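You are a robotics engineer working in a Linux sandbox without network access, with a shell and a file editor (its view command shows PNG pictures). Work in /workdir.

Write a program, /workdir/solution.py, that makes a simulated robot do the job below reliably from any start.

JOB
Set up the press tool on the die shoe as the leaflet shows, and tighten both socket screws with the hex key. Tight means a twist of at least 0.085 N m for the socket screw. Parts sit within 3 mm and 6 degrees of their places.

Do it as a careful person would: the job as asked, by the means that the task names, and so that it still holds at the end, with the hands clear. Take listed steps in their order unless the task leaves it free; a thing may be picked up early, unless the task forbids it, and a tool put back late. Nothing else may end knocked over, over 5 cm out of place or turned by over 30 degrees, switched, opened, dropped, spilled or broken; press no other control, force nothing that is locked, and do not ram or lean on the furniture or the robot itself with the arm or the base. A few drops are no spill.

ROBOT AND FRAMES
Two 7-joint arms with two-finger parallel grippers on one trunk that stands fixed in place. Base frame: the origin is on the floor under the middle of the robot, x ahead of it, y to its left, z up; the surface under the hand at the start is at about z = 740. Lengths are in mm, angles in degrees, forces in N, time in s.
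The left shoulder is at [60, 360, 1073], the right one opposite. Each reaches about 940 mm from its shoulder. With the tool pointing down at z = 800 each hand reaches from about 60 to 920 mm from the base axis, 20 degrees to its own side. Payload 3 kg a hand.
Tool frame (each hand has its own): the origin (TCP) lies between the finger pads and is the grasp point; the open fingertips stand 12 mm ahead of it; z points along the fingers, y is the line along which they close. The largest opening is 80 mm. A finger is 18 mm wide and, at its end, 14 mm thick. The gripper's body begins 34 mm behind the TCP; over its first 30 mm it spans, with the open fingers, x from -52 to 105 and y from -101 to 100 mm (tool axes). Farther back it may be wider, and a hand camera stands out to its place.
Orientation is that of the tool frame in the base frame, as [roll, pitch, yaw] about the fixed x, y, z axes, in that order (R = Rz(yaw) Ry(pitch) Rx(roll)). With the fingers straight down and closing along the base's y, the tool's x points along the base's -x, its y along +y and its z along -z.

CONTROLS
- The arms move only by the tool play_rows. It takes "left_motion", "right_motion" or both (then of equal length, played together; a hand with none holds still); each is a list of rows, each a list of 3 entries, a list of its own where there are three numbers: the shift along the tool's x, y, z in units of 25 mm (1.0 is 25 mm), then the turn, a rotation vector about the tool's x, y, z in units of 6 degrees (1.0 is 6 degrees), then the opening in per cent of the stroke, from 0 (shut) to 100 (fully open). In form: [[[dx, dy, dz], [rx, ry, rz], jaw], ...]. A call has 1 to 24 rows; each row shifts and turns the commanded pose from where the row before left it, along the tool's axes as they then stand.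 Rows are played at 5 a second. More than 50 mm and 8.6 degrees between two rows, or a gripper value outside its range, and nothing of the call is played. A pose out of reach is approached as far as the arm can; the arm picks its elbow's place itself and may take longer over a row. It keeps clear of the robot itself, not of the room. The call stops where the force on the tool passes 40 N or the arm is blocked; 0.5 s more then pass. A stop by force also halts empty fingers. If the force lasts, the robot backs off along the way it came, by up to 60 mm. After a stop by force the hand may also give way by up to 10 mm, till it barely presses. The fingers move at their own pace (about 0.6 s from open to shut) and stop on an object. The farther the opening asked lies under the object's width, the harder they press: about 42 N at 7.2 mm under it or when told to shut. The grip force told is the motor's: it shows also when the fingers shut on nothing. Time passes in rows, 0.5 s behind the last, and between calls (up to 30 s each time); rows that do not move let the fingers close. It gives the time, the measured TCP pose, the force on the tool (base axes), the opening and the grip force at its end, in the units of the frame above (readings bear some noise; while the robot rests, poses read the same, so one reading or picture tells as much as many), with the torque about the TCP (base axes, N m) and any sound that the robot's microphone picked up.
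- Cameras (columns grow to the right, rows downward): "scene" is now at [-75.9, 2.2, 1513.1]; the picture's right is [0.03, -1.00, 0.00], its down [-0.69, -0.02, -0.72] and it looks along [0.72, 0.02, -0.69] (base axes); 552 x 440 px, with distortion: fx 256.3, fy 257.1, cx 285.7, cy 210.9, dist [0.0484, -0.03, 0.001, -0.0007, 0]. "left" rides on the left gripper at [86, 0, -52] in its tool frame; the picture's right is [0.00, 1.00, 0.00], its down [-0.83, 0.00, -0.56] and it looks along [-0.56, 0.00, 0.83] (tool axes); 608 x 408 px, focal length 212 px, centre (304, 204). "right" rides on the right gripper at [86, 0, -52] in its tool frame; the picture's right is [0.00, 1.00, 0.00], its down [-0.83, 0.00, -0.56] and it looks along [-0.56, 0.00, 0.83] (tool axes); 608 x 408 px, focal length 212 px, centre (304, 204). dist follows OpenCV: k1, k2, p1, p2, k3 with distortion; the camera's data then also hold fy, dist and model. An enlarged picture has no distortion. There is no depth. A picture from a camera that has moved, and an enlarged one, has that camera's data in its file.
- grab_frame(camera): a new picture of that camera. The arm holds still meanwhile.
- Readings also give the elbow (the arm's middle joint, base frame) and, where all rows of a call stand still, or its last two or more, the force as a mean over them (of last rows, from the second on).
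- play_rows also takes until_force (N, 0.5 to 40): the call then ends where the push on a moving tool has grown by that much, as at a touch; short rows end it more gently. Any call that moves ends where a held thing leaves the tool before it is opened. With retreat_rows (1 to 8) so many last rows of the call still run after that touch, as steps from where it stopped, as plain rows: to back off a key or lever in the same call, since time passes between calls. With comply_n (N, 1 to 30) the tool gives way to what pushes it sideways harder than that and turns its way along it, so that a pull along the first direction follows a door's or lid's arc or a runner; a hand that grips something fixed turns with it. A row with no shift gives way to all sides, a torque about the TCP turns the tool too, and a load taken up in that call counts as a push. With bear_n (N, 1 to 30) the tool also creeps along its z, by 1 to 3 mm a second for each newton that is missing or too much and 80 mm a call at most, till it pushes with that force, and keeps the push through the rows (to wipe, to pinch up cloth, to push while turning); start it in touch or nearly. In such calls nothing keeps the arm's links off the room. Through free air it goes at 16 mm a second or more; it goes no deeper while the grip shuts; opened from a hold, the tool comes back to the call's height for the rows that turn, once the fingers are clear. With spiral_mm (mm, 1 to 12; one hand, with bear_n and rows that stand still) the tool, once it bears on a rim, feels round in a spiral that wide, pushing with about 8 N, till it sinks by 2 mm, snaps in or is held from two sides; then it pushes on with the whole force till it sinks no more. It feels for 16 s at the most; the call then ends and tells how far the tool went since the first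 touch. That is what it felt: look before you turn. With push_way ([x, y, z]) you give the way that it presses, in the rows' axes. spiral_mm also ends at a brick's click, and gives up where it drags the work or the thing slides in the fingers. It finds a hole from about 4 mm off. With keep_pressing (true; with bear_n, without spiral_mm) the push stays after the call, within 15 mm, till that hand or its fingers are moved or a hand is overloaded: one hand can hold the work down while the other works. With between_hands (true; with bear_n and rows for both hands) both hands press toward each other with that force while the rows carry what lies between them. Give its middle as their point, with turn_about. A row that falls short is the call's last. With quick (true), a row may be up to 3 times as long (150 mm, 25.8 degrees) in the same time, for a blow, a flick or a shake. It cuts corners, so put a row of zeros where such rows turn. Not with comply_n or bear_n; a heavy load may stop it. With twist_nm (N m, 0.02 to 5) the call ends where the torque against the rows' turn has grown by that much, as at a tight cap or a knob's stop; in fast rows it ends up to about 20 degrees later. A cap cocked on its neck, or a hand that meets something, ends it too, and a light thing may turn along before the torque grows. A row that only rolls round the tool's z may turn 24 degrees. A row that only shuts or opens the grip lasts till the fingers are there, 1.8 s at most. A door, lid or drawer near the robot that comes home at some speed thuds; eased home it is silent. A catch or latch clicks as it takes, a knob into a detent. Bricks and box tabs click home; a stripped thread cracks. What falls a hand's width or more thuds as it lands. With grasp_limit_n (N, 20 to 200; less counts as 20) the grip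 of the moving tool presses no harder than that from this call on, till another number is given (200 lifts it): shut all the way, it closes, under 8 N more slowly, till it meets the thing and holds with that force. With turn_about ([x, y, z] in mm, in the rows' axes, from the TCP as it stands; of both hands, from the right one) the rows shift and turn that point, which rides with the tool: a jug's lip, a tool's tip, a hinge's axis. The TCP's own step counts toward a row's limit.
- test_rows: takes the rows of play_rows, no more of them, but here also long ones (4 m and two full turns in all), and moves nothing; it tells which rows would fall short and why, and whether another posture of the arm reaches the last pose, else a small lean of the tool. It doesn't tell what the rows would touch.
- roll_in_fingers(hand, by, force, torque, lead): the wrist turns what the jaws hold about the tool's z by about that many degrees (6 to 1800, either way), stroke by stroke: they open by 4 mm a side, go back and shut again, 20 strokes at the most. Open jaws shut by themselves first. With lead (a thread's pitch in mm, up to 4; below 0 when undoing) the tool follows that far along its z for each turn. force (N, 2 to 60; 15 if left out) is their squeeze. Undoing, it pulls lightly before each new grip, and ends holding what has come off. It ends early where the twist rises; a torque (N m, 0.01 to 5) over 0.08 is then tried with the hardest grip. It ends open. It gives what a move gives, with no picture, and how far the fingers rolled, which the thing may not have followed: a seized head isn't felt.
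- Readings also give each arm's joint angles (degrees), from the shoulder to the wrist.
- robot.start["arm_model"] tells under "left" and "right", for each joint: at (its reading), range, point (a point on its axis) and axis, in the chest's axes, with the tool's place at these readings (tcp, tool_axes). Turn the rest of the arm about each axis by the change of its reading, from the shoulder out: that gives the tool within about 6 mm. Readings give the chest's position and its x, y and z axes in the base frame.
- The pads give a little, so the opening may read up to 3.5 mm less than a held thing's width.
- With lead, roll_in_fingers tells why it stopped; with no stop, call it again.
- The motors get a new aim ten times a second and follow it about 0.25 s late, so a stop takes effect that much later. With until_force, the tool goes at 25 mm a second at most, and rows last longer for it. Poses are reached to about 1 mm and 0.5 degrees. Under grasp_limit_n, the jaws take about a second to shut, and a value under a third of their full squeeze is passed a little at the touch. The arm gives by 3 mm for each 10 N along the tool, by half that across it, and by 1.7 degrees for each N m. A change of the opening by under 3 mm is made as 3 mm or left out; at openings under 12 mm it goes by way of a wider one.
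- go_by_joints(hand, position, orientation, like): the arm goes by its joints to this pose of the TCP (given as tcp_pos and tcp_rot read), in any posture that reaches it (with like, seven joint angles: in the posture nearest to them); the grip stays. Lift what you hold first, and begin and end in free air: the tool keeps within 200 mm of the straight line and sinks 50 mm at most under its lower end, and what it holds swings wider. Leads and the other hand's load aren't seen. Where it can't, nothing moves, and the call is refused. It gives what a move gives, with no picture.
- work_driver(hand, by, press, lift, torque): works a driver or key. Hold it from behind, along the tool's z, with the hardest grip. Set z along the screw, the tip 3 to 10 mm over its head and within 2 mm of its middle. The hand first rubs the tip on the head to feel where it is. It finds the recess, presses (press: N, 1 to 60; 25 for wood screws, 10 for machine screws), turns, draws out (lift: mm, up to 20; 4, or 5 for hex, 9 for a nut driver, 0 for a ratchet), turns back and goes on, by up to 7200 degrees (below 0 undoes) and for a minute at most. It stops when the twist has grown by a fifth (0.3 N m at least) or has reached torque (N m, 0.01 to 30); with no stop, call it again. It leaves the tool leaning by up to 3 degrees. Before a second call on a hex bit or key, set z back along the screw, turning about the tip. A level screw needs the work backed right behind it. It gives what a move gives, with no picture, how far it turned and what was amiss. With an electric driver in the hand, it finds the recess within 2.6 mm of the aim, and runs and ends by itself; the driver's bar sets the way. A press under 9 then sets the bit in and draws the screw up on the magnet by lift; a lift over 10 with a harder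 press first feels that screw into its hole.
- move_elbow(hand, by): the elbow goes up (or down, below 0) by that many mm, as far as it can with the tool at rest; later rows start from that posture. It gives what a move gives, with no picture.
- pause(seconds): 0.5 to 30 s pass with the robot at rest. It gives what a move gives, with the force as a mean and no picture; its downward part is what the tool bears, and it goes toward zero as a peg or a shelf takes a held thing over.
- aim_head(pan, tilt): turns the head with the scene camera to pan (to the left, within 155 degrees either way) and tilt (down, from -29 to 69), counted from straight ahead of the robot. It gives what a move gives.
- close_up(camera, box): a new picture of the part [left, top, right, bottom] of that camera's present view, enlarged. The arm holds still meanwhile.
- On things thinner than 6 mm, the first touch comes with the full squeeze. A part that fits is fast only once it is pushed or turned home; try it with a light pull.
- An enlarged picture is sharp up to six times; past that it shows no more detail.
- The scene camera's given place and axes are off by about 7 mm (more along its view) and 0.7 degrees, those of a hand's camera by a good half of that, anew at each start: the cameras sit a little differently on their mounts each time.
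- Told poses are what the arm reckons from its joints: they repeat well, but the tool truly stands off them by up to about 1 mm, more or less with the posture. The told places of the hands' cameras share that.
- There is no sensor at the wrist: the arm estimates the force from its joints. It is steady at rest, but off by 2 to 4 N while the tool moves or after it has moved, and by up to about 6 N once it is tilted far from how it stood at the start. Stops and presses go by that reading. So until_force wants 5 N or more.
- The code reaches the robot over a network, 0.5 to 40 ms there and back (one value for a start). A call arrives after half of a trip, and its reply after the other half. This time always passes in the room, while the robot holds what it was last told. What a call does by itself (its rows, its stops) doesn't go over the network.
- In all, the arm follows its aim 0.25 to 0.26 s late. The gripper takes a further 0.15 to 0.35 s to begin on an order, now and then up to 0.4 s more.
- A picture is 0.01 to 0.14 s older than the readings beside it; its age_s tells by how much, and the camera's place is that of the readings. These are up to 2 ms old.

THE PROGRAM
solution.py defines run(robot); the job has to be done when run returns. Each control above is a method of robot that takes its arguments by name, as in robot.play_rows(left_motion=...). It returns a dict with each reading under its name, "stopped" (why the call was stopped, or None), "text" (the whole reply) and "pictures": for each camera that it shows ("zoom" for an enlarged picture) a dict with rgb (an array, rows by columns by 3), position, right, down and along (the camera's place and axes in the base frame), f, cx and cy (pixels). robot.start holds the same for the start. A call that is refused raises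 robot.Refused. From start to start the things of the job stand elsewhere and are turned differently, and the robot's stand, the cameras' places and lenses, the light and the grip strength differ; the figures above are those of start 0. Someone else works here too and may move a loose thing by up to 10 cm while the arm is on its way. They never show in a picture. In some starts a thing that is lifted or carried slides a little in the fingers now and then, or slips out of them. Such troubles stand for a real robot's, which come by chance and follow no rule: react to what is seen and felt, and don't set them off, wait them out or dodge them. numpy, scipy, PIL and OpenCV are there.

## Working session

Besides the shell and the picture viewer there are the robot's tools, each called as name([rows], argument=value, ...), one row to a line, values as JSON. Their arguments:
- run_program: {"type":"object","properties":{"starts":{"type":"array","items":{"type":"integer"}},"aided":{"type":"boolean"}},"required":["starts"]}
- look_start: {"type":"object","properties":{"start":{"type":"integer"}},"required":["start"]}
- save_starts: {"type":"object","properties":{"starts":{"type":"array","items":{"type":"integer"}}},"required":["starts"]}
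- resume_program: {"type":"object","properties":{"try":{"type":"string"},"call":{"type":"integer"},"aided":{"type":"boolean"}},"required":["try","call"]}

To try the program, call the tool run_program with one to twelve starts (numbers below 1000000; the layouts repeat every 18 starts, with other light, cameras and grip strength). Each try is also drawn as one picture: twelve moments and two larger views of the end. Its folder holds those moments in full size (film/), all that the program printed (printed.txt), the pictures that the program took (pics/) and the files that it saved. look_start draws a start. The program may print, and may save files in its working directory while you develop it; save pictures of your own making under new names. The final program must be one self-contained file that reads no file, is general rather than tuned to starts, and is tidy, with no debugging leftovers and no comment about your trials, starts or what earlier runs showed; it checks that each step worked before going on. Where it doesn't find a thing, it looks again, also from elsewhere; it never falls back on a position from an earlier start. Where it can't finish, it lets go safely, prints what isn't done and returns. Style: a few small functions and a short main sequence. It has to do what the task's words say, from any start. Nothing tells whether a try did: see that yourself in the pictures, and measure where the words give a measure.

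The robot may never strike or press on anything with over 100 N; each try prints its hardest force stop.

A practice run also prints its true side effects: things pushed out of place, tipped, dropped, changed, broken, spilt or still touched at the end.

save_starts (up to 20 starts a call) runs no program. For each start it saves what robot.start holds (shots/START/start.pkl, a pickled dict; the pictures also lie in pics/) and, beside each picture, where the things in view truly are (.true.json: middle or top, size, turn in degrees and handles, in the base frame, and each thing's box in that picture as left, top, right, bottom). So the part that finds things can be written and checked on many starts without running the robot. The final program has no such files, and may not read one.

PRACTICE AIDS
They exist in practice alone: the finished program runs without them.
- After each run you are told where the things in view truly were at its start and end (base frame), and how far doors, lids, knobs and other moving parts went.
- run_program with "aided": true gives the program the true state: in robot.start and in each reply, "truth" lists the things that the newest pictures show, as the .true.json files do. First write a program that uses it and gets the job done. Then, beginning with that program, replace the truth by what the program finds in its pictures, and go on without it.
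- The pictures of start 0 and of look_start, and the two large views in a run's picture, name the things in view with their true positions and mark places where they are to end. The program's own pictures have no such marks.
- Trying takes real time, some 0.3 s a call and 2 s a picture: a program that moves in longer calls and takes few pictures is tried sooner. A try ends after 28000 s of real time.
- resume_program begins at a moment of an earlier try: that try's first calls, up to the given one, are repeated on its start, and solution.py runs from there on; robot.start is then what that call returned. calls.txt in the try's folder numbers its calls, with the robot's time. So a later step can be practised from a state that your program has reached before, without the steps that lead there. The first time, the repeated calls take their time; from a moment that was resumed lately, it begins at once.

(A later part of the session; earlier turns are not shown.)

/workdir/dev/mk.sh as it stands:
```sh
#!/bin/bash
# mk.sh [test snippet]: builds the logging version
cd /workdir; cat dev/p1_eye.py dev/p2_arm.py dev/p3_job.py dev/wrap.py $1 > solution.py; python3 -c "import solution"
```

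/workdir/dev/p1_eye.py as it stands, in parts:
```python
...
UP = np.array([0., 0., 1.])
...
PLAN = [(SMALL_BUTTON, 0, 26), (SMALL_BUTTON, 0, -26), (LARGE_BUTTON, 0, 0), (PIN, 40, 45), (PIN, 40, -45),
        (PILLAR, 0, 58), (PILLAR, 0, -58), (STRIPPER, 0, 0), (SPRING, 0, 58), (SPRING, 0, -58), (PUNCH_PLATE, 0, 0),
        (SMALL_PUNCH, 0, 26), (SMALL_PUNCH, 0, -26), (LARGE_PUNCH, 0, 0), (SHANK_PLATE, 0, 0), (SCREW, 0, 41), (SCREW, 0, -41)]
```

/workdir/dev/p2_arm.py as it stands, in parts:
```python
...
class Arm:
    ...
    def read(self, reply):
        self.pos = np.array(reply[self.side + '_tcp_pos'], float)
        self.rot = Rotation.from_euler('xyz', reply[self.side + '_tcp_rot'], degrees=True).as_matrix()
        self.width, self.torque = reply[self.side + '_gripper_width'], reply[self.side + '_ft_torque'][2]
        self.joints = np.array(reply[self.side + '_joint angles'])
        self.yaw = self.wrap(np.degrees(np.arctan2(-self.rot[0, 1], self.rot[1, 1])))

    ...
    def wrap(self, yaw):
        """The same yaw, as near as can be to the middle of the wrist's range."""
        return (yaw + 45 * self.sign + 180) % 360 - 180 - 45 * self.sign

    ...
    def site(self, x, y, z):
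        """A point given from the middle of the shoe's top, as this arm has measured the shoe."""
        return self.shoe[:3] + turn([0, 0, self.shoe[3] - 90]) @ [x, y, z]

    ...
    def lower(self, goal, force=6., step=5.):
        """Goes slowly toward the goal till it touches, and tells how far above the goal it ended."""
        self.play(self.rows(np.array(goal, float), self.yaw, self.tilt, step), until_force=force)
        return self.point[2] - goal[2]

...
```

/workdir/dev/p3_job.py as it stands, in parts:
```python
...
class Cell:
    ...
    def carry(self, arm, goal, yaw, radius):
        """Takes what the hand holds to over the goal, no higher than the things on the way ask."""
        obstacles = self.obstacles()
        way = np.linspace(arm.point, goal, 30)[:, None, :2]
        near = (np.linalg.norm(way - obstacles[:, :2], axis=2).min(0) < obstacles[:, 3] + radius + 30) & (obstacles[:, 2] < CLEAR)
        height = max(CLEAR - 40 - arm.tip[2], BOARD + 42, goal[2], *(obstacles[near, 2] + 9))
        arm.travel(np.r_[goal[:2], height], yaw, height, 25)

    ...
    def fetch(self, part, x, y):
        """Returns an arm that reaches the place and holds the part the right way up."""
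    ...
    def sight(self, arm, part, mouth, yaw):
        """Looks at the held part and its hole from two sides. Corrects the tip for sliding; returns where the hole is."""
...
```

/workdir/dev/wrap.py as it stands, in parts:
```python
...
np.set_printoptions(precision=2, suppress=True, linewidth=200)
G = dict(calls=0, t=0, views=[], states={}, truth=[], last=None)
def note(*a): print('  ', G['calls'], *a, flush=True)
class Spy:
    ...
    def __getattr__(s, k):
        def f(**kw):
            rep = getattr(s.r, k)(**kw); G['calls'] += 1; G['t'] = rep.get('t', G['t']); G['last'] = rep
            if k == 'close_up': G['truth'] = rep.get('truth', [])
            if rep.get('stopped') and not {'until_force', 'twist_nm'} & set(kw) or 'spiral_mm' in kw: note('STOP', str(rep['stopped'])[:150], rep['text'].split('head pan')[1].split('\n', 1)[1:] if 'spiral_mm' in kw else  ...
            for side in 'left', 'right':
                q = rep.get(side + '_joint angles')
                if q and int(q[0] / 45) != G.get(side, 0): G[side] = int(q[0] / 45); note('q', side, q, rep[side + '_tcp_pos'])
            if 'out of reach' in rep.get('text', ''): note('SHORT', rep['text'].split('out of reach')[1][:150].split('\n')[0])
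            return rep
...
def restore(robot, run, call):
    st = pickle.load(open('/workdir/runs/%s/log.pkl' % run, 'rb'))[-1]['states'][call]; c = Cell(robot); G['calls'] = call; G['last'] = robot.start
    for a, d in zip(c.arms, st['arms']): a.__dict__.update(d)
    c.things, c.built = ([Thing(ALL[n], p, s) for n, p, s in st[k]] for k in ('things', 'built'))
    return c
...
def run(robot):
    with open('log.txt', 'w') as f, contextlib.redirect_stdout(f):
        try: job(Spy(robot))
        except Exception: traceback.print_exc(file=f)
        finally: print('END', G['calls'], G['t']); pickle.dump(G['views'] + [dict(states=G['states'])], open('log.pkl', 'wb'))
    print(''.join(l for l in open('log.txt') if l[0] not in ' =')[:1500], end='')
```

run_program(starts=[2,3,6,7,8,9], aided=true)

```text
start 2: the program ran to its end; ended at 802 s after 441 calls; force stops 0; side effects: none; picture: runs/036_start2/film.png
truly, at the start (base frame, mm): large die button middle [597.0, -157.0, 778.0], turned -66.0 degrees; large punch middle [661.0, -258.0, 771.0], turned -90.0 degrees; small die button middle [702.0, -276.0, 778.0], turned -172.0 degrees; small punch middle [661.0, -148.0, 771.0], turned -90.0 degrees; small die button middle [589.0, -236.0, 778.0], turned 174.0 degrees; small punch middle [661.0, -203.0, 771.0], turned -90.0 degrees; guide pillar middle [817.0, -203.0, 800.0], turned -90.0 degrees; gauge pin middle [583.0, -313.0, 764.0], turned -90.0 degrees; die spring middle [697.0, -157.0, 781.0], turned -97.0 degrees; guide pillar middle [817.0, -258.0, 800.0], turned -90.0 degrees; gauge pin middle [661.0, -313.0, 764.0], turned -90.0 degrees; die spring middle [702.0, -229.0, 781.0], turned 21.0 degrees; stripper plate middle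 [703.0, 260.0, 764.0], turned -90.0 degrees; punch plate middle [618.0, 260.0, 767.0], turned -90.0 degrees; shank plate middle [788.0, 260.0, 778.0], turned -90.0 degrees; socket screw middle [739.0, -258.0, 766.0], turned -90.0 degrees
truly, at the end (base frame, mm): large die button middle [738.0, 20.0, 766.0], turned -74.0 degrees; large punch middle [661.0, -258.0, 771.0], turned -90.0 degrees; small die button middle [738.0, 46.0, 766.0], turned 162.0 degrees; small punch middle [661.0, -148.0, 771.0], turned -90.0 degrees; small die button middle [738.0, -6.0, 766.0], turned 172.0 degrees; small punch middle [661.0, -203.0, 771.0], turned -90.0 degrees; guide pillar middle [738.0, 78.0, 800.0], turned -90.0 degrees; gauge pin middle [778.0, 65.0, 773.0], turned -90.0 degrees; die spring middle [697.0, -157.0, 781.0], turned -97.0 degrees; guide pillar middle [738.0, -38.0, 800.0], turned -90.0 degrees; gauge pin middle [778.0, -25.0, 773.0], turned -90.0 degrees; die spring middle [702.0, -229.0, 781.0], turned 21.0 degrees; stripper plate middle [732.0, 255.0, 760.0], turned -91.0 degrees; punch plate middle [618.0, 260.0, 767.0], turned -90.0 degrees; shank plate middle [790.0, 260.0, 778.0], turned -90.0 degrees; socket screw middle [739.0, -258.0, 766.0], turned -90.0 degrees
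stripper plate: it slipped out of the fingers; looking again
stripper plate: the fingers meet something beside the stripper plate; looking again
stripper plate: the fingers meet something beside the stripper plate; looking again
stripper plate: the fingers meet something beside the stripper plate; looking again
stripper plate: the fingers meet something beside the stripper plate; looking again
stripper plate: the fingers meet something beside the stripper plate; looking again
Not finished, the stripper plate could not be fitted. Not fitted: ['stripper plate', 'die spring', 'die spring', 'punch plate', 'small punch', 'small punch', 'large punch', 'shank plate', 'socket screw', 'socket screw']; screws not tight.
END 441 801.8

start 3: the program ran to its end; ended at 1303 s after 745 calls; force stops 0; side effects: none; picture: runs/036_start3/film.png
truly, at the start (base frame, mm): large die button middle [622.0, -315.0, 778.0], turned -25.0 degrees; large punch middle [661.0, -308.0, 771.0], turned -90.0 degrees; small die button middle [728.0, -195.0, 778.0], turned -3.0 degrees; small punch middle [661.0, -198.0, 771.0], turned -90.0 degrees; small die button middle [767.0, -230.0, 778.0], turned -115.0 degrees; small punch middle [661.0, -253.0, 771.0], turned -90.0 degrees; guide pillar middle [817.0, -253.0, 800.0], turned -90.0 degrees; gauge pin middle [583.0, -363.0, 764.0], turned -90.0 degrees; die spring middle [706.0, -268.0, 781.0], turned 18.0 degrees; guide pillar middle [817.0, -308.0, 800.0], turned -90.0 degrees; gauge pin middle [661.0, -363.0, 764.0], turned -90.0 degrees; die spring middle [778.0, -290.0, 781.0], turned -177.0 degrees; stripper plate middle [703.0, 210.0, 764.0], turned -90.0 degrees; punch plate middle [618.0, 210.0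, 767.0], turned -90.0 degrees; shank plate middle [788.0, 210.0, 778.0], turned -90.0 degrees; socket screw middle [739.0, -308.0, 766.0], turned -90.0 degrees
truly, at the end (base frame, mm): large die button middle [738.0, -30.0, 766.0], turned 7.0 degrees; large punch middle [738.0, -29.0, 806.0], turned -91.0 degrees; small die button middle [738.0, -4.0, 766.0], turned -3.0 degrees; small punch middle [737.0, -55.0, 806.0], turned -91.0 degrees; small die button middle [738.0, -56.0, 766.0], turned 155.0 degrees; small punch middle [738.0, -3.0, 806.0], turned -91.0 degrees; guide pillar middle [739.0, 28.0, 800.0], turned -91.0 degrees; gauge pin middle [778.0, -75.0, 773.0], turned -89.0 degrees; die spring middle [739.0, 29.0, 798.0], turned 14.0 degrees; guide pillar middle [737.0, -87.0, 800.0], turned -90.0 degrees; gauge pin middle [778.0, 15.0, 773.0], turned -89.0 degrees; die spring middle [738.0, -87.0, 798.0], turned -157.0 degrees; stripper plate middle [738.0, -29.0, 780.0], turned -90.0 degrees; punch plate middle [738.0, -29.0, 818.0], turned -91.0 degrees; shank plate middle [738.0, -29.0, 848.0], turned -91.0 degrees; socket screw middle [739.0, 12.0, 830.0], turned -161.0 degrees
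The press tool is set up and both screws are tight.
END 745 1302.6

start 6: the program ran to its end; ended at 1345 s after 784 calls; force stops 0; side effects: none; picture: runs/036_start6/film.png
truly, at the start (base frame, mm): large die button middle [589.0, -265.0, 778.0], turned -166.0 degrees; large punch middle [661.0, -258.0, 771.0], turned -90.0 degrees; small die button middle [782.0, -163.0, 778.0], turned -42.0 degrees; small punch middle [661.0, -148.0, 771.0], turned -90.0 degrees; small die button middle [620.0, -214.0, 778.0], turned -34.0 degrees; small punch middle [661.0, -203.0, 771.0], turned -90.0 degrees; guide pillar middle [817.0, -203.0, 800.0], turned -90.0 degrees; gauge pin middle [583.0, -313.0, 764.0], turned -90.0 degrees; die spring middle [731.0, -222.0, 781.0], turned 96.0 degrees; guide pillar middle [817.0, -258.0, 800.0], turned -90.0 degrees; gauge pin middle [661.0, -313.0, 764.0], turned -90.0 degrees; die spring middle [587.0, -157.0, 781.0], turned -75.0 degrees; stripper plate middle [703.0, 260.0, 764.0], turned -90.0 degrees; punch plate middle [618.0, 260.0, 767.0], turned -90.0 degrees; shank plate middle [788.0, 260.0, 778.0], turned -90.0 degrees; socket screw middle [739.0, -258.0, 766.0], turned -90.0 degrees
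truly, at the end (base frame, mm): large die button middle [738.0, 20.0, 766.0], turned -165.0 degrees; large punch middle [738.0, 21.0, 806.0], turned -81.0 degrees; small die button middle [738.0, -6.0, 766.0], turned -43.0 degrees; small punch middle [738.0, 47.0, 806.0], turned -91.0 degrees; small die button middle [738.0, 46.0, 766.0], turned -14.0 degrees; small punch middle [737.0, -5.0, 806.0], turned -91.0 degrees; guide pillar middle [737.0, -37.0, 800.0], turned -80.0 degrees; die spring middle [739.0, 79.0, 798.0], turned 96.0 degrees; guide pillar middle [739.0, 79.0, 800.0], turned -84.0 degrees; gauge pin middle [778.0, 65.0, 773.0], turned -90.0 degrees; die spring middle [737.0, -37.0, 798.0], turned -67.0 degrees; stripper plate middle [738.0, 20.0, 780.0], turned -91.0 degrees; punch plate middle [738.0, 21.0, 818.0], turned -91.0 degrees; shank plate middle [737.0, 21.0, 848.0], turned -92.0 degrees; socket screw middle [737.0, -20.0, 830.0], turned -140.0 degrees; socket screw middle [739.0, 62.0, 830.0], turned 143.0 degrees
The press tool is set up and both screws are tight.
END 784 1345.2

start 7: the program ran to its end; ended at 1379 s after 729 calls; force stops 1, the hardest at 40 N; side effects: none; picture: runs/036_start7/film.png
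truly, at the start (base frame, mm): large die button middle [768.0, -167.0, 778.0], turned -31.0 degrees; large punch middle [661.0, -258.0, 771.0], turned -90.0 degrees; small die button middle [699.0, -180.0, 778.0], turned -143.0 degrees; small punch middle [661.0, -148.0, 771.0], turned -90.0 degrees; small die button middle [587.0, -152.0, 778.0], turned -57.0 degrees; small punch middle [661.0, -203.0, 771.0], turned -90.0 degrees; guide pillar middle [817.0, -203.0, 800.0], turned -90.0 degrees; gauge pin middle [583.0, -313.0, 764.0], turned -90.0 degrees; die spring middle [775.0, -269.0, 781.0], turned 18.0 degrees; guide pillar middle [817.0, -258.0, 800.0], turned -90.0 degrees; gauge pin middle [661.0, -313.0, 764.0], turned -90.0 degrees; die spring middle [845.0, -131.0, 781.0], turned -32.0 degrees; stripper plate middle [703.0, 260.0, 764.0], turned -90.0 degrees; punch plate middle [618.0, 260.0, 767.0], turned -90.0 degrees; shank plate middle [788.0, 260.0, 778.0], turned -90.0 degrees; socket screw middle [739.0, -258.0, 766.0], turned -90.0 degrees
truly, at the end (base frame, mm): large die button middle [738.0, 20.0, 766.0], turned -36.0 degrees; large punch middle [661.0, -258.0, 771.0], turned -90.0 degrees; small die button middle [738.0, 46.0, 766.0], turned -143.0 degrees; small punch middle [739.0, 32.0, 835.0], turned -77.0 degrees; small die button middle [738.0, -6.0, 766.0], turned -56.0 degrees; small punch middle [816.0, 44.0, 746.0], turned 147.0 degrees; guide pillar middle [739.0, -38.0, 800.0], turned -95.0 degrees; gauge pin middle [778.0, 65.0, 773.0], turned -90.0 degrees; die spring middle [738.0, 78.0, 798.0], turned 25.0 degrees; guide pillar middle [739.0, 78.0, 800.0], turned -93.0 degrees; gauge pin middle [778.0, -25.0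, 773.0], turned -90.0 degrees; die spring middle [738.0, -37.0, 798.0], turned -2.0 degrees; stripper plate middle [738.0, 20.0, 780.0], turned -90.0 degrees; punch plate middle [739.0, 21.0, 818.0], turned -90.0 degrees; shank plate middle [788.0, 260.0, 778.0], turned -90.0 degrees; socket screw middle [739.0, -258.0, 766.0], turned -90.0 degrees
stripper plate: it slipped out of the fingers; looking again
stripper plate: the fingers meet something beside the stripper plate; looking again
stripper plate: the fingers meet something beside the stripper plate; looking again
stripper plate: it slipped out of the fingers; looking again
punch plate: it slipped out of the fingers; looking again
Not finished, the small punch is not in sight. Not fitted: ['small punch', 'small punch', 'large punch', 'shank plate', 'socket screw', 'socket screw']; screws not tight.
END 729 1378.5

start 8: the program ran to its end; ended at 1357 s after 745 calls; force stops 0; side effects: none; picture: runs/036_start8/film.png
truly, at the start (base frame, mm): large die button middle [679.0, -223.0, 778.0], turned 167.0 degrees; large punch middle [611.0, -258.0, 771.0], turned -90.0 degrees; small die button middle [570.0, -200.0, 778.0], turned 40.0 degrees; small punch middle [611.0, -148.0, 771.0], turned -90.0 degrees; small die button middle [532.0, -156.0, 778.0], turned 143.0 degrees; small punch middle [611.0, -203.0, 771.0], turned -90.0 degrees; guide pillar middle [767.0, -203.0, 800.0], turned -90.0 degrees; gauge pin middle [533.0, -313.0, 764.0], turned -90.0 degrees; die spring middle [668.0, -173.0, 781.0], turned 178.0 degrees; guide pillar middle [767.0, -258.0, 800.0], turned -90.0 degrees; gauge pin middle [611.0, -313.0, 764.0], turned -90.0 degrees; die spring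 middle [536.0, -267.0, 781.0], turned 140.0 degrees; stripper plate middle [653.0, 260.0, 764.0], turned -90.0 degrees; punch plate middle [568.0, 260.0, 767.0], turned -90.0 degrees; shank plate middle [738.0, 260.0, 778.0], turned -90.0 degrees; socket screw middle [689.0, -258.0, 766.0], turned -90.0 degrees
truly, at the end (base frame, mm): large die button middle [688.0, 20.0, 766.0], turned -110.0 degrees; large punch middle [611.0, -258.0, 771.0], turned -90.0 degrees; small die button middle [688.0, -6.0, 766.0], turned 19.0 degrees; small punch middle [688.0, 46.0, 806.0], turned -79.0 degrees; small die button middle [688.0, 46.0, 766.0], turned 140.0 degrees; small punch middle [688.0, 9.0, 835.0], turned -77.0 degrees; guide pillar middle [688.0, 78.0, 800.0], turned -89.0 degrees; gauge pin middle [728.0, -25.0, 773.0], turned -90.0 degrees; die spring middle [688.0, 78.0, 798.0], turned 171.0 degrees; guide pillar middle [688.0, -38.0, 800.0], turned -90.0 degrees; gauge pin middle [728.0, 65.0, 773.0], turned -90.0 degrees; die spring middle [688.0, -38.0, 798.0], turned 142.0 degrees; stripper plate middle [688.0, 20.0, 780.0], turned -90.0 degrees; punch plate middle [688.0, 19.0, 818.0], turned -90.0 degrees; shank plate middle [738.0, 260.0, 778.0], turned -90.0 degrees; socket screw middle [689.0, -258.0, 766.0], turned -90.0 degrees
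small punch: it slipped out of the fingers; looking again
small punch: it slipped out of the fingers; looking again
small punch: the fingers meet something beside the small punch; looking again
Not finished, the small punch is not in sight. Not fitted: ['small punch', 'large punch', 'shank plate', 'socket screw', 'socket screw']; screws not tight.
END 745 1356.9

start 9: the program ran to its end; ended at 1357 s after 769 calls; force stops 0; side effects: none; picture: runs/036_start9/film.png
truly, at the start (base frame, mm): large die button middle [469.0, -263.0, 778.0], turned 180.0 degrees; large punch middle [561.0, -358.0, 771.0], turned -90.0 degrees; small die button middle [658.0, -258.0, 778.0], turned 126.0 degrees; small punch middle [561.0, -248.0, 771.0], turned -90.0 degrees; small die button middle [515.0, -280.0, 778.0], turned -20.0 degrees; small punch middle [561.0, -303.0, 771.0], turned -90.0 degrees; guide pillar middle [717.0, -303.0, 800.0], turned -90.0 degrees; gauge pin middle [483.0, -413.0, 764.0], turned -90.0 degrees; die spring middle [657.0, -298.0, 781.0], turned -169.0 degrees; guide pillar middle [717.0, -358.0, 800.0], turned -90.0 degrees; gauge pin middle [561.0, -413.0, 764.0], turned -90.0 degrees; die spring middle [499.0, -367.0, 781.0], turned -168.0 degrees; stripper plate middle [603.0, 160.0, 764.0], turned -90.0 degrees; punch plate middle [518.0, 160.0, 767.0], turned -90.0 degrees; shank plate middle [688.0, 160.0, 778.0], turned -90.0 degrees; socket screw middle [639.0, -358.0, 766.0], turned -90.0 degrees
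truly, at the end (base frame, mm): large die button middle [638.0, -80.0, 766.0], turned 180.0 degrees; large punch middle [638.0, -79.0, 806.0], turned -91.0 degrees; small die button middle [638.0, -106.0, 766.0], turned 126.0 degrees; small punch middle [638.0, -106.0, 806.0], turned -90.0 degrees; small die button middle [638.0, -54.0, 766.0], turned -19.0 degrees; small punch middle [638.0, -54.0, 806.0], turned -90.0 degrees; guide pillar middle [637.0, -138.0, 800.0], turned -90.0 degrees; gauge pin middle [678.0, -125.0, 773.0], turned -90.0 degrees; die spring middle [639.0, -21.0, 798.0], turned -168.0 degrees; guide pillar middle [638.0, -22.0, 800.0], turned -89.0 degrees; gauge pin middle [678.0, -35.0, 773.0], turned -89.0 degrees; die spring middle [638.0, -137.0, 798.0], turned -168.0 degrees; stripper plate middle [638.0, -80.0, 780.0], turned -90.0 degrees; punch plate middle [638.0, -79.0, 818.0], turned -91.0 degrees; shank plate middle [637.0, -79.0, 848.0], turned -91.0 degrees; socket screw middle [639.0, -38.0, 830.0], turned 160.0 degrees
The press tool is set up and both screws are tight.
END 769 1357.1
```

```bash
cd /workdir; for s in 2 7 8; do echo "--- $s"; grep -v ' q ' runs/036_start$s/log.txt | cut -c1-200 | awk -v s=$s '/stripper/ && s!=8 {p=1} /== .*small punch/ {p=1} p' | head -130; done
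```

```text
--- 2
== 276 t 433.3 ('stripper plate', 0, 0)
   287 survey [699.92 260.33 791.  ] [([703.0, 261.0, 765.0, 270.0, 0.0], 0.72)] 11
   292 inspect [702.53 260.74 764.93 270.01   0.  ] [('stripper plate', [702.7, 261.1, 765.1, 270.0, 0.0], 0.61)]
   292 grasp left [702.72 266.11 772.62] 270.03647325465437 58
   297 STOP stopped in row 6 (left hand): the held thing left the tool; the commanded pose is now the measured one 
stripper plate: it slipped out of the fingers; looking again
   303 placed [-0.42 -0.04 -4.6  -0.09  0.5 ] 0.20
   311 survey [703.1 265.7 791. ] [([732.0, 256.0, 760.0, 269.0, 0.0], 0.55)] 11
   316 inspect [732.27 255.85 760.47 269.47   0.  ] [('stripper plate', [732.5, 255.8, 759.8, 269.8, 1.0], 0.42)]
   316 grasp left [732.51 260.78 767.28] 269.7550440962433 48
   319 grasp left [732.47 250.78 767.28] 449.7550440962433 48
stripper plate: the fingers meet something beside the stripper plate; looking again
   329 placed [-0.41 -0.08 -4.55 -1.5  -1.07] 0.19
   337 survey [732.5 250.4 791. ] [([732.0, 256.0, 761.0, 90.0, 0.0], 0.57)] 11
   342 inspect [732.25 255.91 760.56  89.52   0.  ] [('stripper plate', [732.5, 255.6, 759.4, 89.9, -1.3], 0.41)]
   342 grasp left [732.51 260.63 766.93] 269.91441537775796 48
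   345 grasp left [732.49 250.63 766.93] 89.91441537775798 48
stripper plate: the fingers meet something beside the stripper plate; looking again
   356 placed [-0.06 -0.16 -4.78 -0.19  0.41] 0.20
   364 survey [732.6 251.  791. ] [([732.0, 256.0, 760.0, 269.0, 0.0], 0.56)] 11
   370 inspect [732.22 255.95 760.18 269.49   0.  ] [('stripper plate', [732.0, 255.5, 760.9, 268.9, -0.5], 0.43)]
   370 grasp left [731.94 250.5  768.42] 448.8501019269543 48
   373 grasp left [732.14 260.49 768.42] 268.8501019269543 48
stripper plate: the fingers meet something beside the stripper plate; looking again
   383 placed [ 0.15 -0.06 -4.99 -0.11  0.43] 0.21
   391 survey [731.4 260.4 791. ] [([732.0, 256.0, 760.0, 90.0, 0.0], 0.57)] 11
   398 inspect [732.27 255.84 759.76  89.57   0.  ] [('stripper plate', [732.0, 255.7, 760.4, 269.0, -0.7], 0.43)]
   398 grasp left [731.93 250.68 767.91] 448.9816943550007 48
   401 grasp left [732.11 260.68 767.91] 268.9816943550007 48
stripper plate: the fingers meet something beside the stripper plate; looking again
   411 placed [-0.47  0.16 -4.8  -0.76 -0.41] 0.21
   419 survey [732.2 260.3 791. ] [([732.0, 256.0, 761.0, 89.0, 0.0], 0.56)] 11
   425 inspect [732.26 255.89 760.55  89.41   0.  ] [('stripper plate', [731.9, 255.4, 760.9, 88.8, 0.4], 0.43)]
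   425 grasp left [731.84 250.38 768.41] 88.8031277204513 48
   428 grasp left [732.04 260.38 768.41] 268.8031277204513 48
stripper plate: the fingers meet something beside the stripper plate; looking again
   438 placed [-0.25 -0.09 -4.75 -0.15  0.55] 0.20
Not finished, the stripper plate could not be fitted. Not fitted: ['stripper plate', 'die spring', 'die spring', 'punch plate', 'small punch', 'small punch', 'large punch', 'shank plate', 'socket scre
END 441 801.8
--- 7
== 279 t 438.5 ('stripper plate', 0, 0)
   290 survey [700.41 260.51 791.  ] [([704.0, 260.0, 765.0, 270.0, 0.0], 0.73)] 11
   295 inspect [703.59 260.38 764.86 270.16   0.  ] [('stripper plate', [703.6, 260.9, 764.9, 270.3, 0.1], 0.65)]
   295 grasp left [703.53 265.93 772.37] 270.2545170039979 58
   301 STOP stopped in row 10 (left hand): the held thing left the tool; the commanded pose is now the measured one 
stripper plate: it slipped out of the fingers; looking again
   307 placed [ 0.45 -0.09 -5.19 -1.61 -1.11] 0.19
   317 survey [737.3  45.  791. ] [([577.0, 91.0, 743.0, 64.0, 0.0], 0.69)] 11
   323 inspect [576.68  91.46 743.47  63.65   0.  ] [('stripper plate', [576.3, 91.0, 742.3, 64.0, -0.2], 0.69)]
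   323 grasp left [578.53  95.5  749.76] 243.98108107600038 58
   326 grasp left [574.14  86.51 749.76] 63.98108107600038 58
   332 grasp left [578.53  95.5  749.76] 243.98108107600038 48
   338 grasp left [574.14  86.51 749.76] 63.98108107600038 48
stripper plate: the fingers meet something beside the stripper plate; looking again
   349 placed [-0.11  0.23 -4.61 -1.75 -1.47] 0.19
   360 survey [573.9  87.3 791. ] [([576.0, 91.0, 743.0, 244.0, 0.0], 0.72)] 11
   366 inspect [576.06  91.5  743.37 243.67   0.  ] [('stripper plate', [576.4, 91.1, 742.2, 424.0, -0.1], 0.68)]
   366 grasp left [578.61  95.58 749.66] 603.9522945825261 58
   369 grasp left [574.22  86.6  749.66] 423.95229458252606 58
   375 grasp left [578.61  95.58 749.66] 603.9522945825261 48
   381 grasp left [574.22  86.6  749.66] 423.95229458252606 48
stripper plate: the fingers meet something beside the stripper plate; looking again
   392 placed [ 0.61 -0.06 -5.69 -1.18 -0.72] 0.20
   402 survey [574.4  87.  791. ] [([576.0, 91.0, 743.0, 244.0, 0.0], 0.72)] 11
   409 inspect [576.18  91.38 743.43 243.64   0.  ] [('stripper plate', [576.4, 91.1, 742.6, 424.0, -0.2], 0.69)]
   409 grasp left [578.54  95.61 750.06] 604.0019984818797 58
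   416 STOP stopped in row 9 (left hand): the held thing left the tool; the commanded pose is now the measured one 
stripper plate: it slipped out of the fingers; looking again
   422 placed [ 0.09  0.21  0.57 -0.21 -0.25] 0.44
== 422 t 792.6 ('die spring', 0, 58)
   430 inspect [ 775.19 -268.49  780.97    0.     90.  ] [('die spring', [775.2, -269.3, 781.0, 0.0, 90.0], 0.57)]
   430 grasp right [ 775.22 -269.33  798.83] 90 35.0
   439 TRUE in hand die spring [ 0.3 -0.  18.5] 1 w 19.4
   439 slide -0.22 -1.25 0.39 0.39
   441 aim [0.73 0.12 3.43]
   442 in [  0.32  -0.48 -64.06] -0.1
   448 placed [-0.17 -0.09 -0.96  0.    0.  ] 0.43
== 448 t 830.4 ('die spring', 0, -58)
   453 inspect [ 844.88 -130.55  781.59    0.     90.  ] [('die spring', [845.0, -130.8, 780.8, 0.0, 90.0], 0.6)]
   453 grasp right [ 845.05 -130.8   798.68] 60 35.0
   461 TRUE in hand die spring [-0.1  0.  17.8] 4 w 20.7
   461 slide 0.54 1.0 0.32 0.32
   463 aim [-0.15 -0.    3.25]
   464 in [  0.04  -0.02 -64.16] -0.2
   470 placed [ 0.08 -0.03 -0.72  0.    0.  ] 0.42
== 470 t 860.3 ('punch plate', 0, 0)
   478 inspect [618.72 260.07 767.04 270.24   0.  ] [('punch plate', [618.8, 259.9, 766.7, 270.3, 0.5], 0.68)]
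   478 grasp left [618.8  264.91 771.72] 270.28921772892727 58
   484 STOP stopped in row 8 (left hand): the held thing left the tool; the commanded pose is now the measured one 
punch plate: it slipped out of the fingers; looking again
   490 placed [ 6.72 -7.07 -3.06 -2.75 -1.99] 0.14
   498 survey [698.6 105.6 791. ] [([643.0, 137.0, 753.0, 258.0, 0.0], 0.36)] 8
   503 inspect [642.81 136.84 753.02 258.1    0.  ] [('punch plate', [643.0, 137.0, 753.3, 436.4, 6.1], 0.66)]
   503 grasp left [644.13 141.91 758.3 ] 616.446127679946 58
   511 aim [-0.41 -0.03  2.88]
   512 in [  0.59   0.08 -41.52] 1.1
   518 placed [ 0.45  1.14 -0.24 -0.11 -0.07] 0.58
== 518 t 950.6 ('small punch', 0, 26)
   526 inspect [ 661.4  -202.45  770.78    0.     90.  ] [('small punch', [661.5, -202.2, 769.8, 0.0, 90.0], 0.51)]
   526 grasp right [ 661.47 -202.17  799.85] 90 27.0
   534 TRUE in hand small punch [ 1.3  0.6 28.7] 1 w 11.7
   536 TRUE in hand small punch [ 1.3  0.4 28.6] 1 w 11.7
   536 slide 0.23 -0.25 0.35 0.35
   536 hole [ 0.14  0.6  -0.36] 0.57
   538 aim [-0.14  0.02  3.  ]
   539 in [ 0.16  0.32 -1.2 ] 42.4
   542 TRUE in hand small punch [ 1.2  0.1 28.7] 1 w 11.7
   544 TRUE in hand small punch [ 1.3  0.8 28.3] 1 w 11.7
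   544 slide 0.17 0.0 0.42 0.42
   544 hole [ 0.72  0.89 -0.43] 0.72
   546 aim [0.28 0.33 3.07]
   547 in [ 0.48  0.53 -1.13] 42.4
   548 STOP None ['stops so far: 1, the hardest at 40 N']
   548 spiral [ 0.57  0.83 -3.33]
   552 TRUE in hand small punch [ 3.6 -0.3 25.8] 8 w 11.7
   554 TRUE in hand small punch [ 4.4  0.2 26. ] 8 w 11.7
   554 slide -0.19 4.0 0.05 -0.00
   554 hole [ 0.6   1.   -0.21] 0.63
   556 aim [-0.31  0.12  2.26]
   557 in [ 1.09 -0.06 -3.34] 40.4
   558 STOP stopped in row 4 (right hand): it sank and bears again, or is held from two sides; the commanded pose is now the measured one ['stops so far: 1, the hardest at 40 N\nstopped in row 4 (righ
   558 spiral [  1.51  -1.82 -21.32]
   560 bear [  1.7   -1.33 -21.43] 22.4
   567 placed [-1.52  1.59  9.32  0.    0.  ] 0.08
   575 survey [738.18  47.3  791.  ] [([662.0, -148.0, 771.0, 0.0, 90.0], 0.4), ([869.0, 103.0, 748.0, 78.0, 0.0], 0.23)] 9
   580 inspect [ 661.56 -147.85  771.49    0.     90.  ] [('small punch', [661.2, -148.0, 770.7, 0.0, 90.0], 0.45)]
   580 grasp right [ 661.24 -147.99  800.68] 90 27.0
   590 TRUE in hand small punch [ 3.6 -0.  26.2] 9 w 11.7
   592 TRUE in hand small punch [ 4.2  0.3 25.6] 9 w 11.7
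   592 slide 0.22 4.75 0.08 0.03
   592 hole [ 1.07  0.51 -0.6 ] 0.70
   594 aim [0.13 0.01 2.58]
   595 in [ 0.03  0.11 -4.22] 39.2
   598 TRUE in hand small punch [ 4.2 -0.2 25.5] 10 w 11.7
   600 TRUE in hand small punch [ 3.8  0.1 25.5] 9 w 11.7
   600 slide 0.25 4.5 0.10 0.02
   600 hole [ 1.03  0.35 -0.31] 0.63
   602 aim [-0.23 -0.12  3.09]
   603 in [ 0.36 -0.12 -4.31] 39.4
   604 STOP stopped in row 4 (right hand): it sank and bears again, or is held from two sides; the commanded pose is now the measured one ['stops so far: 1, the hardest at 40 N\nstopped in row 4 (righ
   604 spiral [ -0.83  -3.2  -21.7 ]
   606 bear [ -0.74  -2.71 -21.7 ] 22.0
   613 placed [-1.38 -0.55  7.81  0.    0.  ] 0.09
   621 survey [738.18  44.5  791.  ] [([870.0, 105.0, 747.0, 77.0, 0.0], 0.23)] 8
   627 inspect [870.34 104.96 747.18  76.79   0.  ] [('small punch', [865.6, 103.2, 746.3, 258.3, -2.0], 0.11)]
   638 survey [ 699.95 -214.49  791.  ] [] 7
   647 survey [ 699.95 -214.49  791.  ] [([810.0, -311.0, 834.0, 185.0, 0.0], 0.22), ([841.0, -316.0, 831.0, -0.0, 0.0], 0.22)] 9
   652 inspect [ 809.72 -310.91  833.75  184.78    0.  ] [('small punch', [806.4, -309.0, 839.1, 180.2, -3.3], 0.18)]
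   657 inspect [ 840.79 -316.24  830.58   -0.07    0.  ] [('small punch', [838.0, -317.0, 828.6, 0.0, 0.0], 0.14)]
   665 survey [700.18  20.51 791.  ] [([881.0, 110.0, 744.0, 76.0, 0.0], 0.22)] 8
   669 SHORT , approached as far as the arm can: row 1 (row 1: the arm is stretched; short by 4.0 mm and 0.0 degrees)
   673 SHORT , approached as far as the arm can: row 1 (row 1: the arm is stretched; short by 4.0 mm and 0.0 degrees)
   675 inspect [881.14 109.75 743.73  75.78   0.  ] [('small punch', [880.2, 107.2, 744.6, 76.1, 1.5], 0.06)]
   686 survey [700.41 260.51 791.  ] [] 7
   695 survey [ 558.05 -109.35  791.  ] [([720.0, -89.0, 828.0, -0.0, 0.0], 0.22)] 9
   700 inspect [719.65 -89.32 827.88  -0.21   0.  ] [('small punch', [722.3, -90.7, 832.8, 0.1, 0.1], 0.12)]
   712 survey [558.3  150.65 791.  ] [([715.0, 78.0, 774.0, 90.0, 0.0], 0.21)] 10
   717 inspect [714.94  77.98 774.5   90.14   0.  ] [('small punch', [712.0, 80.2, 773.8, 266.3, 2.7], 0.04)]
   728 survey [ 557.8  -369.35  791.  ] [] 9
Not finished, the small punch is not in sight. Not fitted: ['small punch', 'small punch', 'large punch', 'shank plate', 'socket screw', 'socket screw']; screws not tight.
END 729 1378.5
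--- 8
== 376 t 609.3 ('small punch', 0, 26)
   384 inspect [ 610.69 -202.73  768.81    0.     90.  ] [('small punch', [611.3, -202.4, 770.2, 0.0, 90.0], 0.54)]
   384 grasp right [ 611.3  -202.36  800.2 ] 90 27.0
   388 STOP stopped in row 5 (right hand): the held thing left the tool; the commanded pose is now the measured one 
small punch: it slipped out of the fingers; looking again
   396 placed [1.9  0.83 2.63 0.   0.  ] 0.06
   407 survey [ 610.5 -202.3  791. ] [([611.0, -147.0, 769.0, 0.0, 90.0], 0.4), ([611.0, -203.0, 769.0, 0.0, 90.0], 0.39)] 10
   412 inspect [ 610.69 -147.24  768.89    0.     90.  ] [('small punch', [610.9, -148.1, 771.6, 0.0, 90.0], 0.43)]
   412 grasp right [ 610.86 -148.15  801.62] 65 27.0
   416 STOP stopped in row 6 (right hand): the held thing left the tool; the commanded pose is now the measured one 
small punch: it slipped out of the fingers; looking again
   424 placed [ 0.99 -1.24  3.4   0.    0.  ] 0.05
   436 survey [ 611.  -148.7  791. ] [([611.0, -148.0, 769.0, 0.0, 90.0], 0.41), ([612.0, -203.0, 769.0, 0.0, 90.0], 0.38), ([679.0, -59.0, 789.0, 0.0, 90.0], 0.2)] 11
   441 inspect [ 610.95 -147.9   768.86    0.     90.  ] [('small punch', [611.2, -147.8, 770.8, 0.0, 90.0], 0.5)]
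   441 grasp right [ 611.2  -147.79  800.82] 90 27.0
   449 TRUE in hand small punch [-1.  -0.2 32. ] 0 w 11.8
   451 TRUE in hand small punch [-0.7  0.2 32. ] 0 w 11.8
   451 slide -0.32 0.5 0.31 0.31
   451 hole [ 0.45  0.98 -0.1 ] 0.77
   453 aim [-0.11  0.45  3.42]
   454 in [-0.31  0.75  1.32] 45.2
   457 TRUE in hand small punch [-0.9  0.  31.9] 1 w 11.8
   459 TRUE in hand small punch [-0.3 -0.3 32.1] 0 w 11.8
   459 slide -0.40 0.25 0.32 0.32
   459 hole [ 0.7   1.27 -0.46] 0.77
   461 aim [ 0.54 -0.24  4.08]
   462 in [ -0.06  -0.14 -41.12] 2.4
   463 bear [ -0.06  -0.05 -41.12] 2.4
   470 placed [-0.63  1.84  0.23  0.    0.  ] 0.61
== 470 t 769.3 ('small punch', 0, -26)
   475 inspect [ 611.51 -203.03  769.17    0.     90.  ] [('small punch', [611.5, -202.8, 770.6, 0.0, 90.0], 0.5)]
   475 grasp right [ 611.52 -202.79  800.56] 90 27.0
   483 TRUE in hand small punch [ 0.5  0.1 29.2] 0 w 11.8
   485 TRUE in hand small punch [ 0.3  0.3 29.7] 1 w 11.8
   485 slide -0.10 -0.5 0.37 0.37
   485 hole [ 0.36  1.41 -0.81] 0.78
   487 aim [-0.5  -0.88  3.28]
   488 in [-0.1  -0.48  0.08] 43.3
   491 TRUE in hand small punch [ 0.8 -0.3 28.9] 1 w 11.8
   493 TRUE in hand small punch [ 1.2  0.3 30.6] 1 w 12.0
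   493 slide -0.52 0.0 0.37 0.37
   493 hole [ 0.14  1.77 -0.67] 0.73
   495 aim [-0.37 -0.54  3.24]
   496 in [-0.17 -0.14  0.44] 43.8
   497 STOP None []
   497 spiral [ 0.41  1.46 -4.16]
   501 TRUE in hand small punch [ 1.7  0.6 25.4] 6 w 12.0
   503 TRUE in hand small punch [ 2.2  0.5 25.1] 6 w 12.0
   503 slide -0.02 1.75 0.06 0.06
   503 hole [ 0.43  1.29 -0.73] 0.71
   505 aim [0.13 0.13 2.9 ]
   506 in [ 0.23  0.63 -4.1 ] 39.2
   507 STOP None []
   507 spiral [ 2.13  0.93 -8.7 ]
   511 TRUE in hand small punch [ 3.4  0.6 20.3] 10 w 12.0
   513 TRUE in hand small punch [ 3.   0.2 20.2] 10 w 12.0
   513 slide 0.68 -1.5 -0.01 -0.01
   513 hole [ 1.62  0.89 -0.64] 0.49
   515 aim [0.14 0.53 2.01]
   516 in [ 0.64  0.73 -9.19] 34.2
   517 STOP stopped in row 4 (right hand): it sank and bears again, or is held from two sides; the commanded pose is now the measured one ['stopped in row 4 (right hand): it sank and bears again, or i
   517 spiral [  4.73   2.43 -16.59]
   519 bear [  5.43   2.94 -19.49] 23.9
   525 placed [0.57 1.68 2.4  0.   0.  ] 0.07
   533 survey [688.   -2.8 791. ] [([835.0, 81.0, 745.0, 76.0, 0.0], 0.28), ([696.0, -3.0, 827.0, 92.0, 0.0], 0.27)] 9
   540 inspect [834.74  80.69 745.27  76.32   0.  ] [('small punch', [836.7, 74.0, 747.5, 77.7, 5.3], 0.11)]
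   546 inspect [696.28  -2.53 826.59  91.78   0.  ] [('small punch', [696.6, -7.3, 824.6, 92.8, 3.8], 0.41)]
   546 grasp right [696.59  -7.29 830.79] 92.7960702803608 27.0
   549 grasp right [696.59  -7.29 830.79] 92.7960702803608 17.0
   552 grasp right [702.58  -6.99 830.79] 182.7960702803608 66
   556 grasp right [702.58  -6.99 830.79] 182.7960702803608 56
small punch: the fingers meet something beside the small punch; looking again
   565 placed [-1.29  3.56  6.25  0.    0.  ] 0.09
   573 survey [688.   -6.8 791. ] [([699.0, -11.0, 828.0, 91.0, 0.0], 0.39), ([836.0, 81.0, 747.0, 77.0, 0.0], 0.27)] 10
   577 inspect [698.77 -10.85 828.07  91.22   0.  ] [('small punch', [699.2, -9.9, 828.0, 91.6, 2.2], 0.55)]
   577 grasp right [699.23  -9.92 834.15] 91.58707582548178 27.0
   590 inspect [538.    19.05 898.     0.    90.  ] [('small punch', [537.3, 15.0, 894.3, 0.0, 90.0], 0.33)]
   590 grasp left [537.32  15.01 924.32] -90 25.0
   600 TRUE in hand small punch [ 2.9  0.6 28.2] 3 w 11.8
   602 TRUE in hand small punch [ 3.1 -0.2 28. ] 3 w 11.8
   602 slide 0.13 -0.75 0.34 0.34
   602 hole [-1.08 -0.55 -0.95] 0.72
   604 aim [ 0.39 -0.13  2.07]
   605 in [ 0.49 -0.14 -1.93] 41.1
   608 TRUE in hand small punch [ 2.6  0.2 28.6] 3 w 11.8
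   610 TRUE in hand small punch [ 3.  -0.1 28.6] 4 w 11.8
   610 slide 0.16 -0.5 0.30 0.30
   610 hole [-1.12 -0.56 -0.8 ] 0.70
   612 aim [-0.76 -0.14  2.42]
   613 in [-0.36 -0.64 -1.88] 41.3
   614 STOP None []
   614 spiral [ 0.54 -0.53 -6.28]
   618 TRUE in hand small punch [ 6.1 -0.1 22.2] 15 w 12.0
   620 TRUE in hand small punch [ 6.1  0.3 22.2] 15 w 12.0
   620 slide 0.06 -1.25 0.04 0.04
   620 hole [-0.92 -0.59 -1.01] 0.54
   622 aim [ 0.34 -0.1   2.53]
   623 in [ 0.24 -0.3  -8.17] 34.8
   624 STOP stopped in row 4 (left hand): it sank and bears again, or is held from two sides; the commanded pose is now the measured one ['stopped in row 4 (left hand): it sank and bears again, or is 
   624 spiral [  0.94   0.79 -25.86]
   626 bear [  1.23   0.39 -26.16] 16.8
   633 placed [-3.87  0.8   6.22  0.    0.  ] 0.12
   643 survey [688.  -7. 791.] [([836.0, 81.0, 747.0, 76.0, 0.0], 0.29)] 8
   650 inspect [836.38  80.84 746.74  76.32   0.  ] [('small punch', [836.1, 79.1, 751.4, 76.7, 3.7], 0.04)]
   661 survey [ 651.3  -215.33  791.  ] [] 9
   670 survey [ 651.3  -215.33  791.  ] [([782.0, -309.0, 833.0, -1.0, 0.0], 0.32)] 9
   675 inspect [ 781.5  -309.13  833.47   -0.8     0.  ] [('small punch', [784.9, -311.7, 830.0, 2.0, 3.7], 0.17)]
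   684 survey [650.    19.67 791.  ] [([820.0, 76.0, 778.0, 71.0, 0.0], 0.33)] 10
   691 inspect [820.37  75.83 778.17  70.99   0.  ] [('small punch', [817.2, 73.3, 781.2, 75.4, 3.9], 0.24)]
   700 survey [648.67 259.66 791.  ] [] 10
   709 survey [ 508.72 -111.11  791.  ] [([640.0, 14.0, 828.0, 91.0, 0.0], 0.21)] 12
   715 inspect [640.21  13.9  827.86  90.55   0.  ] [('small punch', [642.0, 13.7, 827.6, 91.2, -3.2], 0.01)]
   724 survey [507.28 148.88 791.  ] [([661.0, 131.0, 829.0, -0.0, 0.0], 0.22), ([673.0, 70.0, 772.0, 78.0, 0.0], 0.21)] 14
   729 inspect [661.41 131.11 829.34  -0.09   0.  ] [('small punch', [658.0, 129.9, 830.5, 0.2, 1.7], 0.07)]
   734 inspect [672.88  69.69 771.83  77.8    0.  ] [('small punch', [670.8, 67.4, 777.8, 90.3, -0.4], 0.18)]
   744 survey [ 510.15 -371.11  791.  ] [] 12
Not finished, the small punch is not in sight. Not fitted: ['small punch', 'large punch', 'shank plate', 'socket screw', 'socket screw']; screws not tight.
END 745 1356.9
```

```bash
cd /workdir
python3 - <<'E'
s = open('dev/wrap.py').read()
s = s.replace("rep = getattr(s.r, k)(**kw);", "t0 = time.time(); rep = getattr(s.r, k)(**kw); G['wall'][k] = G['wall'].get(k, 0) + time.time() - t0;").replace("G = dict(", "G = dict(wall={}, t0=time.time(), ")
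s = s.replace("print('END', G['calls'], G['t']);", "print('END', G['calls'], G['t'], {k: int(v) for k, v in G['wall'].items()}, int(time.time() - G['t0']));")
open('dev/wrap.py', 'w').write(s)
E
cat > dev/t16.py <<'E'
def job(robot):
    c = restore(robot, RUN, CALL)
    for a in c.arms: a.read(robot.start)
    part, x, y = PLAN[len(c.built)]
    arm = c.fetch(part, x, y)
    mouth, yaw = arm.site(x, y, part.mouth), arm.shoe[3] - 90 - 90 * arm.sign
    c.carry(arm, mouth + 16 * UP, 0, 0)
    aim = c.sight(arm, part, mouth, yaw); print('AIM', aim.tolist(), arm.tip.tolist())
    for dy in 0, .5, -.5, 1, -1:
        for dx in 0, .5, -.5, 1, -1:
            g = aim + [dx, dy, 0]
            arm.lower(g + 7 * UP, 12, 3); arm.lower(g + 3 * UP, 8, 2); a = arm.point - aim
            arm.lower(g - 4 * UP, 5, 2); b = arm.point - aim
            print('tap', dx, dy, a, b, 'IN' if b[2] < -2.5 else '', G['last']['right_contact_force'])
            arm.lower(arm.point + 6 * UP, 12, 3)
    c.sight(arm, part, mouth, yaw)
RUN, CALL = '036_start7', 518
E
dev/mk.sh dev/t16.py
```

```text
(no output)
```

resume_program(try="036_start7", call=518, aided=true)

```text
start 7: the program ran to its end; ended at 1094 s after 122 calls; force stops 1, the hardest at 40 N; side effects: pt punch r is still touched; picture: runs/037_start7/film.png
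truly, at the start (base frame, mm): large die button middle [768.0, -167.0, 778.0], turned -31.0 degrees; large punch middle [661.0, -258.0, 771.0], turned -90.0 degrees; small die button middle [699.0, -180.0, 778.0], turned -143.0 degrees; small punch middle [661.0, -148.0, 771.0], turned -90.0 degrees; small die button middle [587.0, -152.0, 778.0], turned -57.0 degrees; small punch middle [661.0, -203.0, 771.0], turned -90.0 degrees; guide pillar middle [817.0, -203.0, 800.0], turned -90.0 degrees; gauge pin middle [583.0, -313.0, 764.0], turned -90.0 degrees; die spring middle [775.0, -269.0, 781.0], turned 18.0 degrees; guide pillar middle [817.0, -258.0, 800.0], turned -90.0 degrees; gauge pin middle [661.0, -313.0, 764.0], turned -90.0 degrees; die spring middle [845.0, -131.0, 781.0], turned -32.0 degrees; stripper plate middle [703.0, 260.0, 764.0], turned -90.0 degrees; punch plate middle [618.0, 260.0, 767.0], turned -90.0 degrees; shank plate middle [788.0, 260.0, 778.0], turned -90.0 degrees; socket screw middle [739.0, -258.0, 766.0], turned -90.0 degrees
truly, at the end (base frame, mm): large die button middle [738.0, 20.0, 766.0], turned -36.0 degrees; large punch middle [661.0, -258.0, 771.0], turned -90.0 degrees; small die button middle [738.0, 46.0, 766.0], turned -143.0 degrees; small punch middle [661.0, -148.0, 771.0], turned -90.0 degrees; small die button middle [738.0, -6.0, 766.0], turned -56.0 degrees; small punch middle [738.0, 47.0, 866.0], turned -91.0 degrees; guide pillar middle [738.0, -38.0, 800.0], turned -95.0 degrees; gauge pin middle [778.0, 65.0, 773.0], turned -90.0 degrees; die spring middle [738.0, 78.0, 798.0], turned 25.0 degrees; guide pillar middle [738.0, 78.0, 800.0], turned -94.0 degrees; gauge pin middle [778.0, -25.0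, 773.0], turned -90.0 degrees; die spring middle [738.0, -37.0, 798.0], turned -2.0 degrees; stripper plate middle [738.0, 20.0, 781.0], turned -90.0 degrees; punch plate middle [738.0, 21.0, 818.0], turned -89.0 degrees; shank plate middle [788.0, 260.0, 778.0], turned -90.0 degrees; socket screw middle [739.0, -258.0, 766.0], turned -90.0 degrees
AIM [738.3832900913801, 47.123485697628496, 823.0962554152824] [-0.0, 0.0, 55.91729116172924]
tap 0 0 [ 0.71 -0.02  2.69] [-0.38 -0.03 -3.81] IN [2.4, -2.2, 2.1]
tap 0.5 0 [ 0.61 -1.12  3.49] [-0.27  0.37 -3.61] IN [1.1, -0.2, 3.4]
tap -0.5 0 [-0.28  0.96  2.59] [-0.49  0.08 -4.21] IN [0.5, -1.9, 3.7]
tap 1 0 [ 1.01 -0.32  3.29] [ 1.21 -0.12 -0.21]  [1.2, -1.2, 3.3]
tap -1 0 [-0.39 -0.42  3.69] [-1.29  0.18 -4.51] IN [3.4, -1.2, 3.8]
tap 0 0.5 [0.41 0.18 3.59] [-0.39  1.47 -0.91]  [0.1, -1.8, 1.4]
tap 0.5 0.5 [0.33 0.17 2.99] [-0.18  0.48 -4.11] IN [1.5, -0.4, 1.4]
tap -0.5 0.5 [0.02 0.58 3.69] [-0.59  0.68 -4.21] IN [0.3, -2.1, 0.1]
tap 1 0.5 [1.21 0.58 3.69] [ 1.31  0.68 -0.21]  [2.1, -1.5, 0.9]
tap -1 0.5 [-1.19  0.18  2.79] [-0.29  0.17 -3.61] IN [1.4, -1.3, 2.4]
tap 0 -0.5 [-0.07 -0.13  2.59] [-0.19 -1.02 -4.41] IN [2.3, -1.8, 1.1]
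tap 0.5 -0.5 [ 0.41 -0.62  3.29] [ 0.23 -0.72 -4.61] IN [1.6, -1.0, 2.4]
tap -0.5 -0.5 [ 0.11 -0.23  3.99] [-0.29 -0.62 -4.71] IN [0.4, -1.2, 3.1]
tap 1 -0.5 [ 1.01 -0.32  2.29] [ 1.21 -0.32 -0.41]  [0.7, -0.8, 3.7]
tap -1 -0.5 [-1.39 -0.62  2.39] [-0.49 -0.82 -3.71] IN [1.9, -1.0, 2.1]
tap 0 1 [0.31 1.18 3.49] [ 0.51  1.38 -0.31]  [1.9, -0.8, 3.5]
tap 0.5 1 [0.22 1.26 3.09] [ 1.01  0.98 -0.51]  [0.7, -1.5, 1.8]
tap -0.5 1 [-0.29  1.18  2.89] [-0.39  1.87 -0.51]  [-0.2, -2.4, 5.6]
tap 1 1 [1.11 1.48 2.19] [ 1.11  1.58 -0.61]  [0.6, -0.8, 5.8]
tap -1 1 [-1.09  1.08  3.69] [-0.48  0.28 -4.11] IN [2.7, -3.1, 3.1]
tap 0 -1 [ 0.01 -1.52  3.89] [ 0.
```

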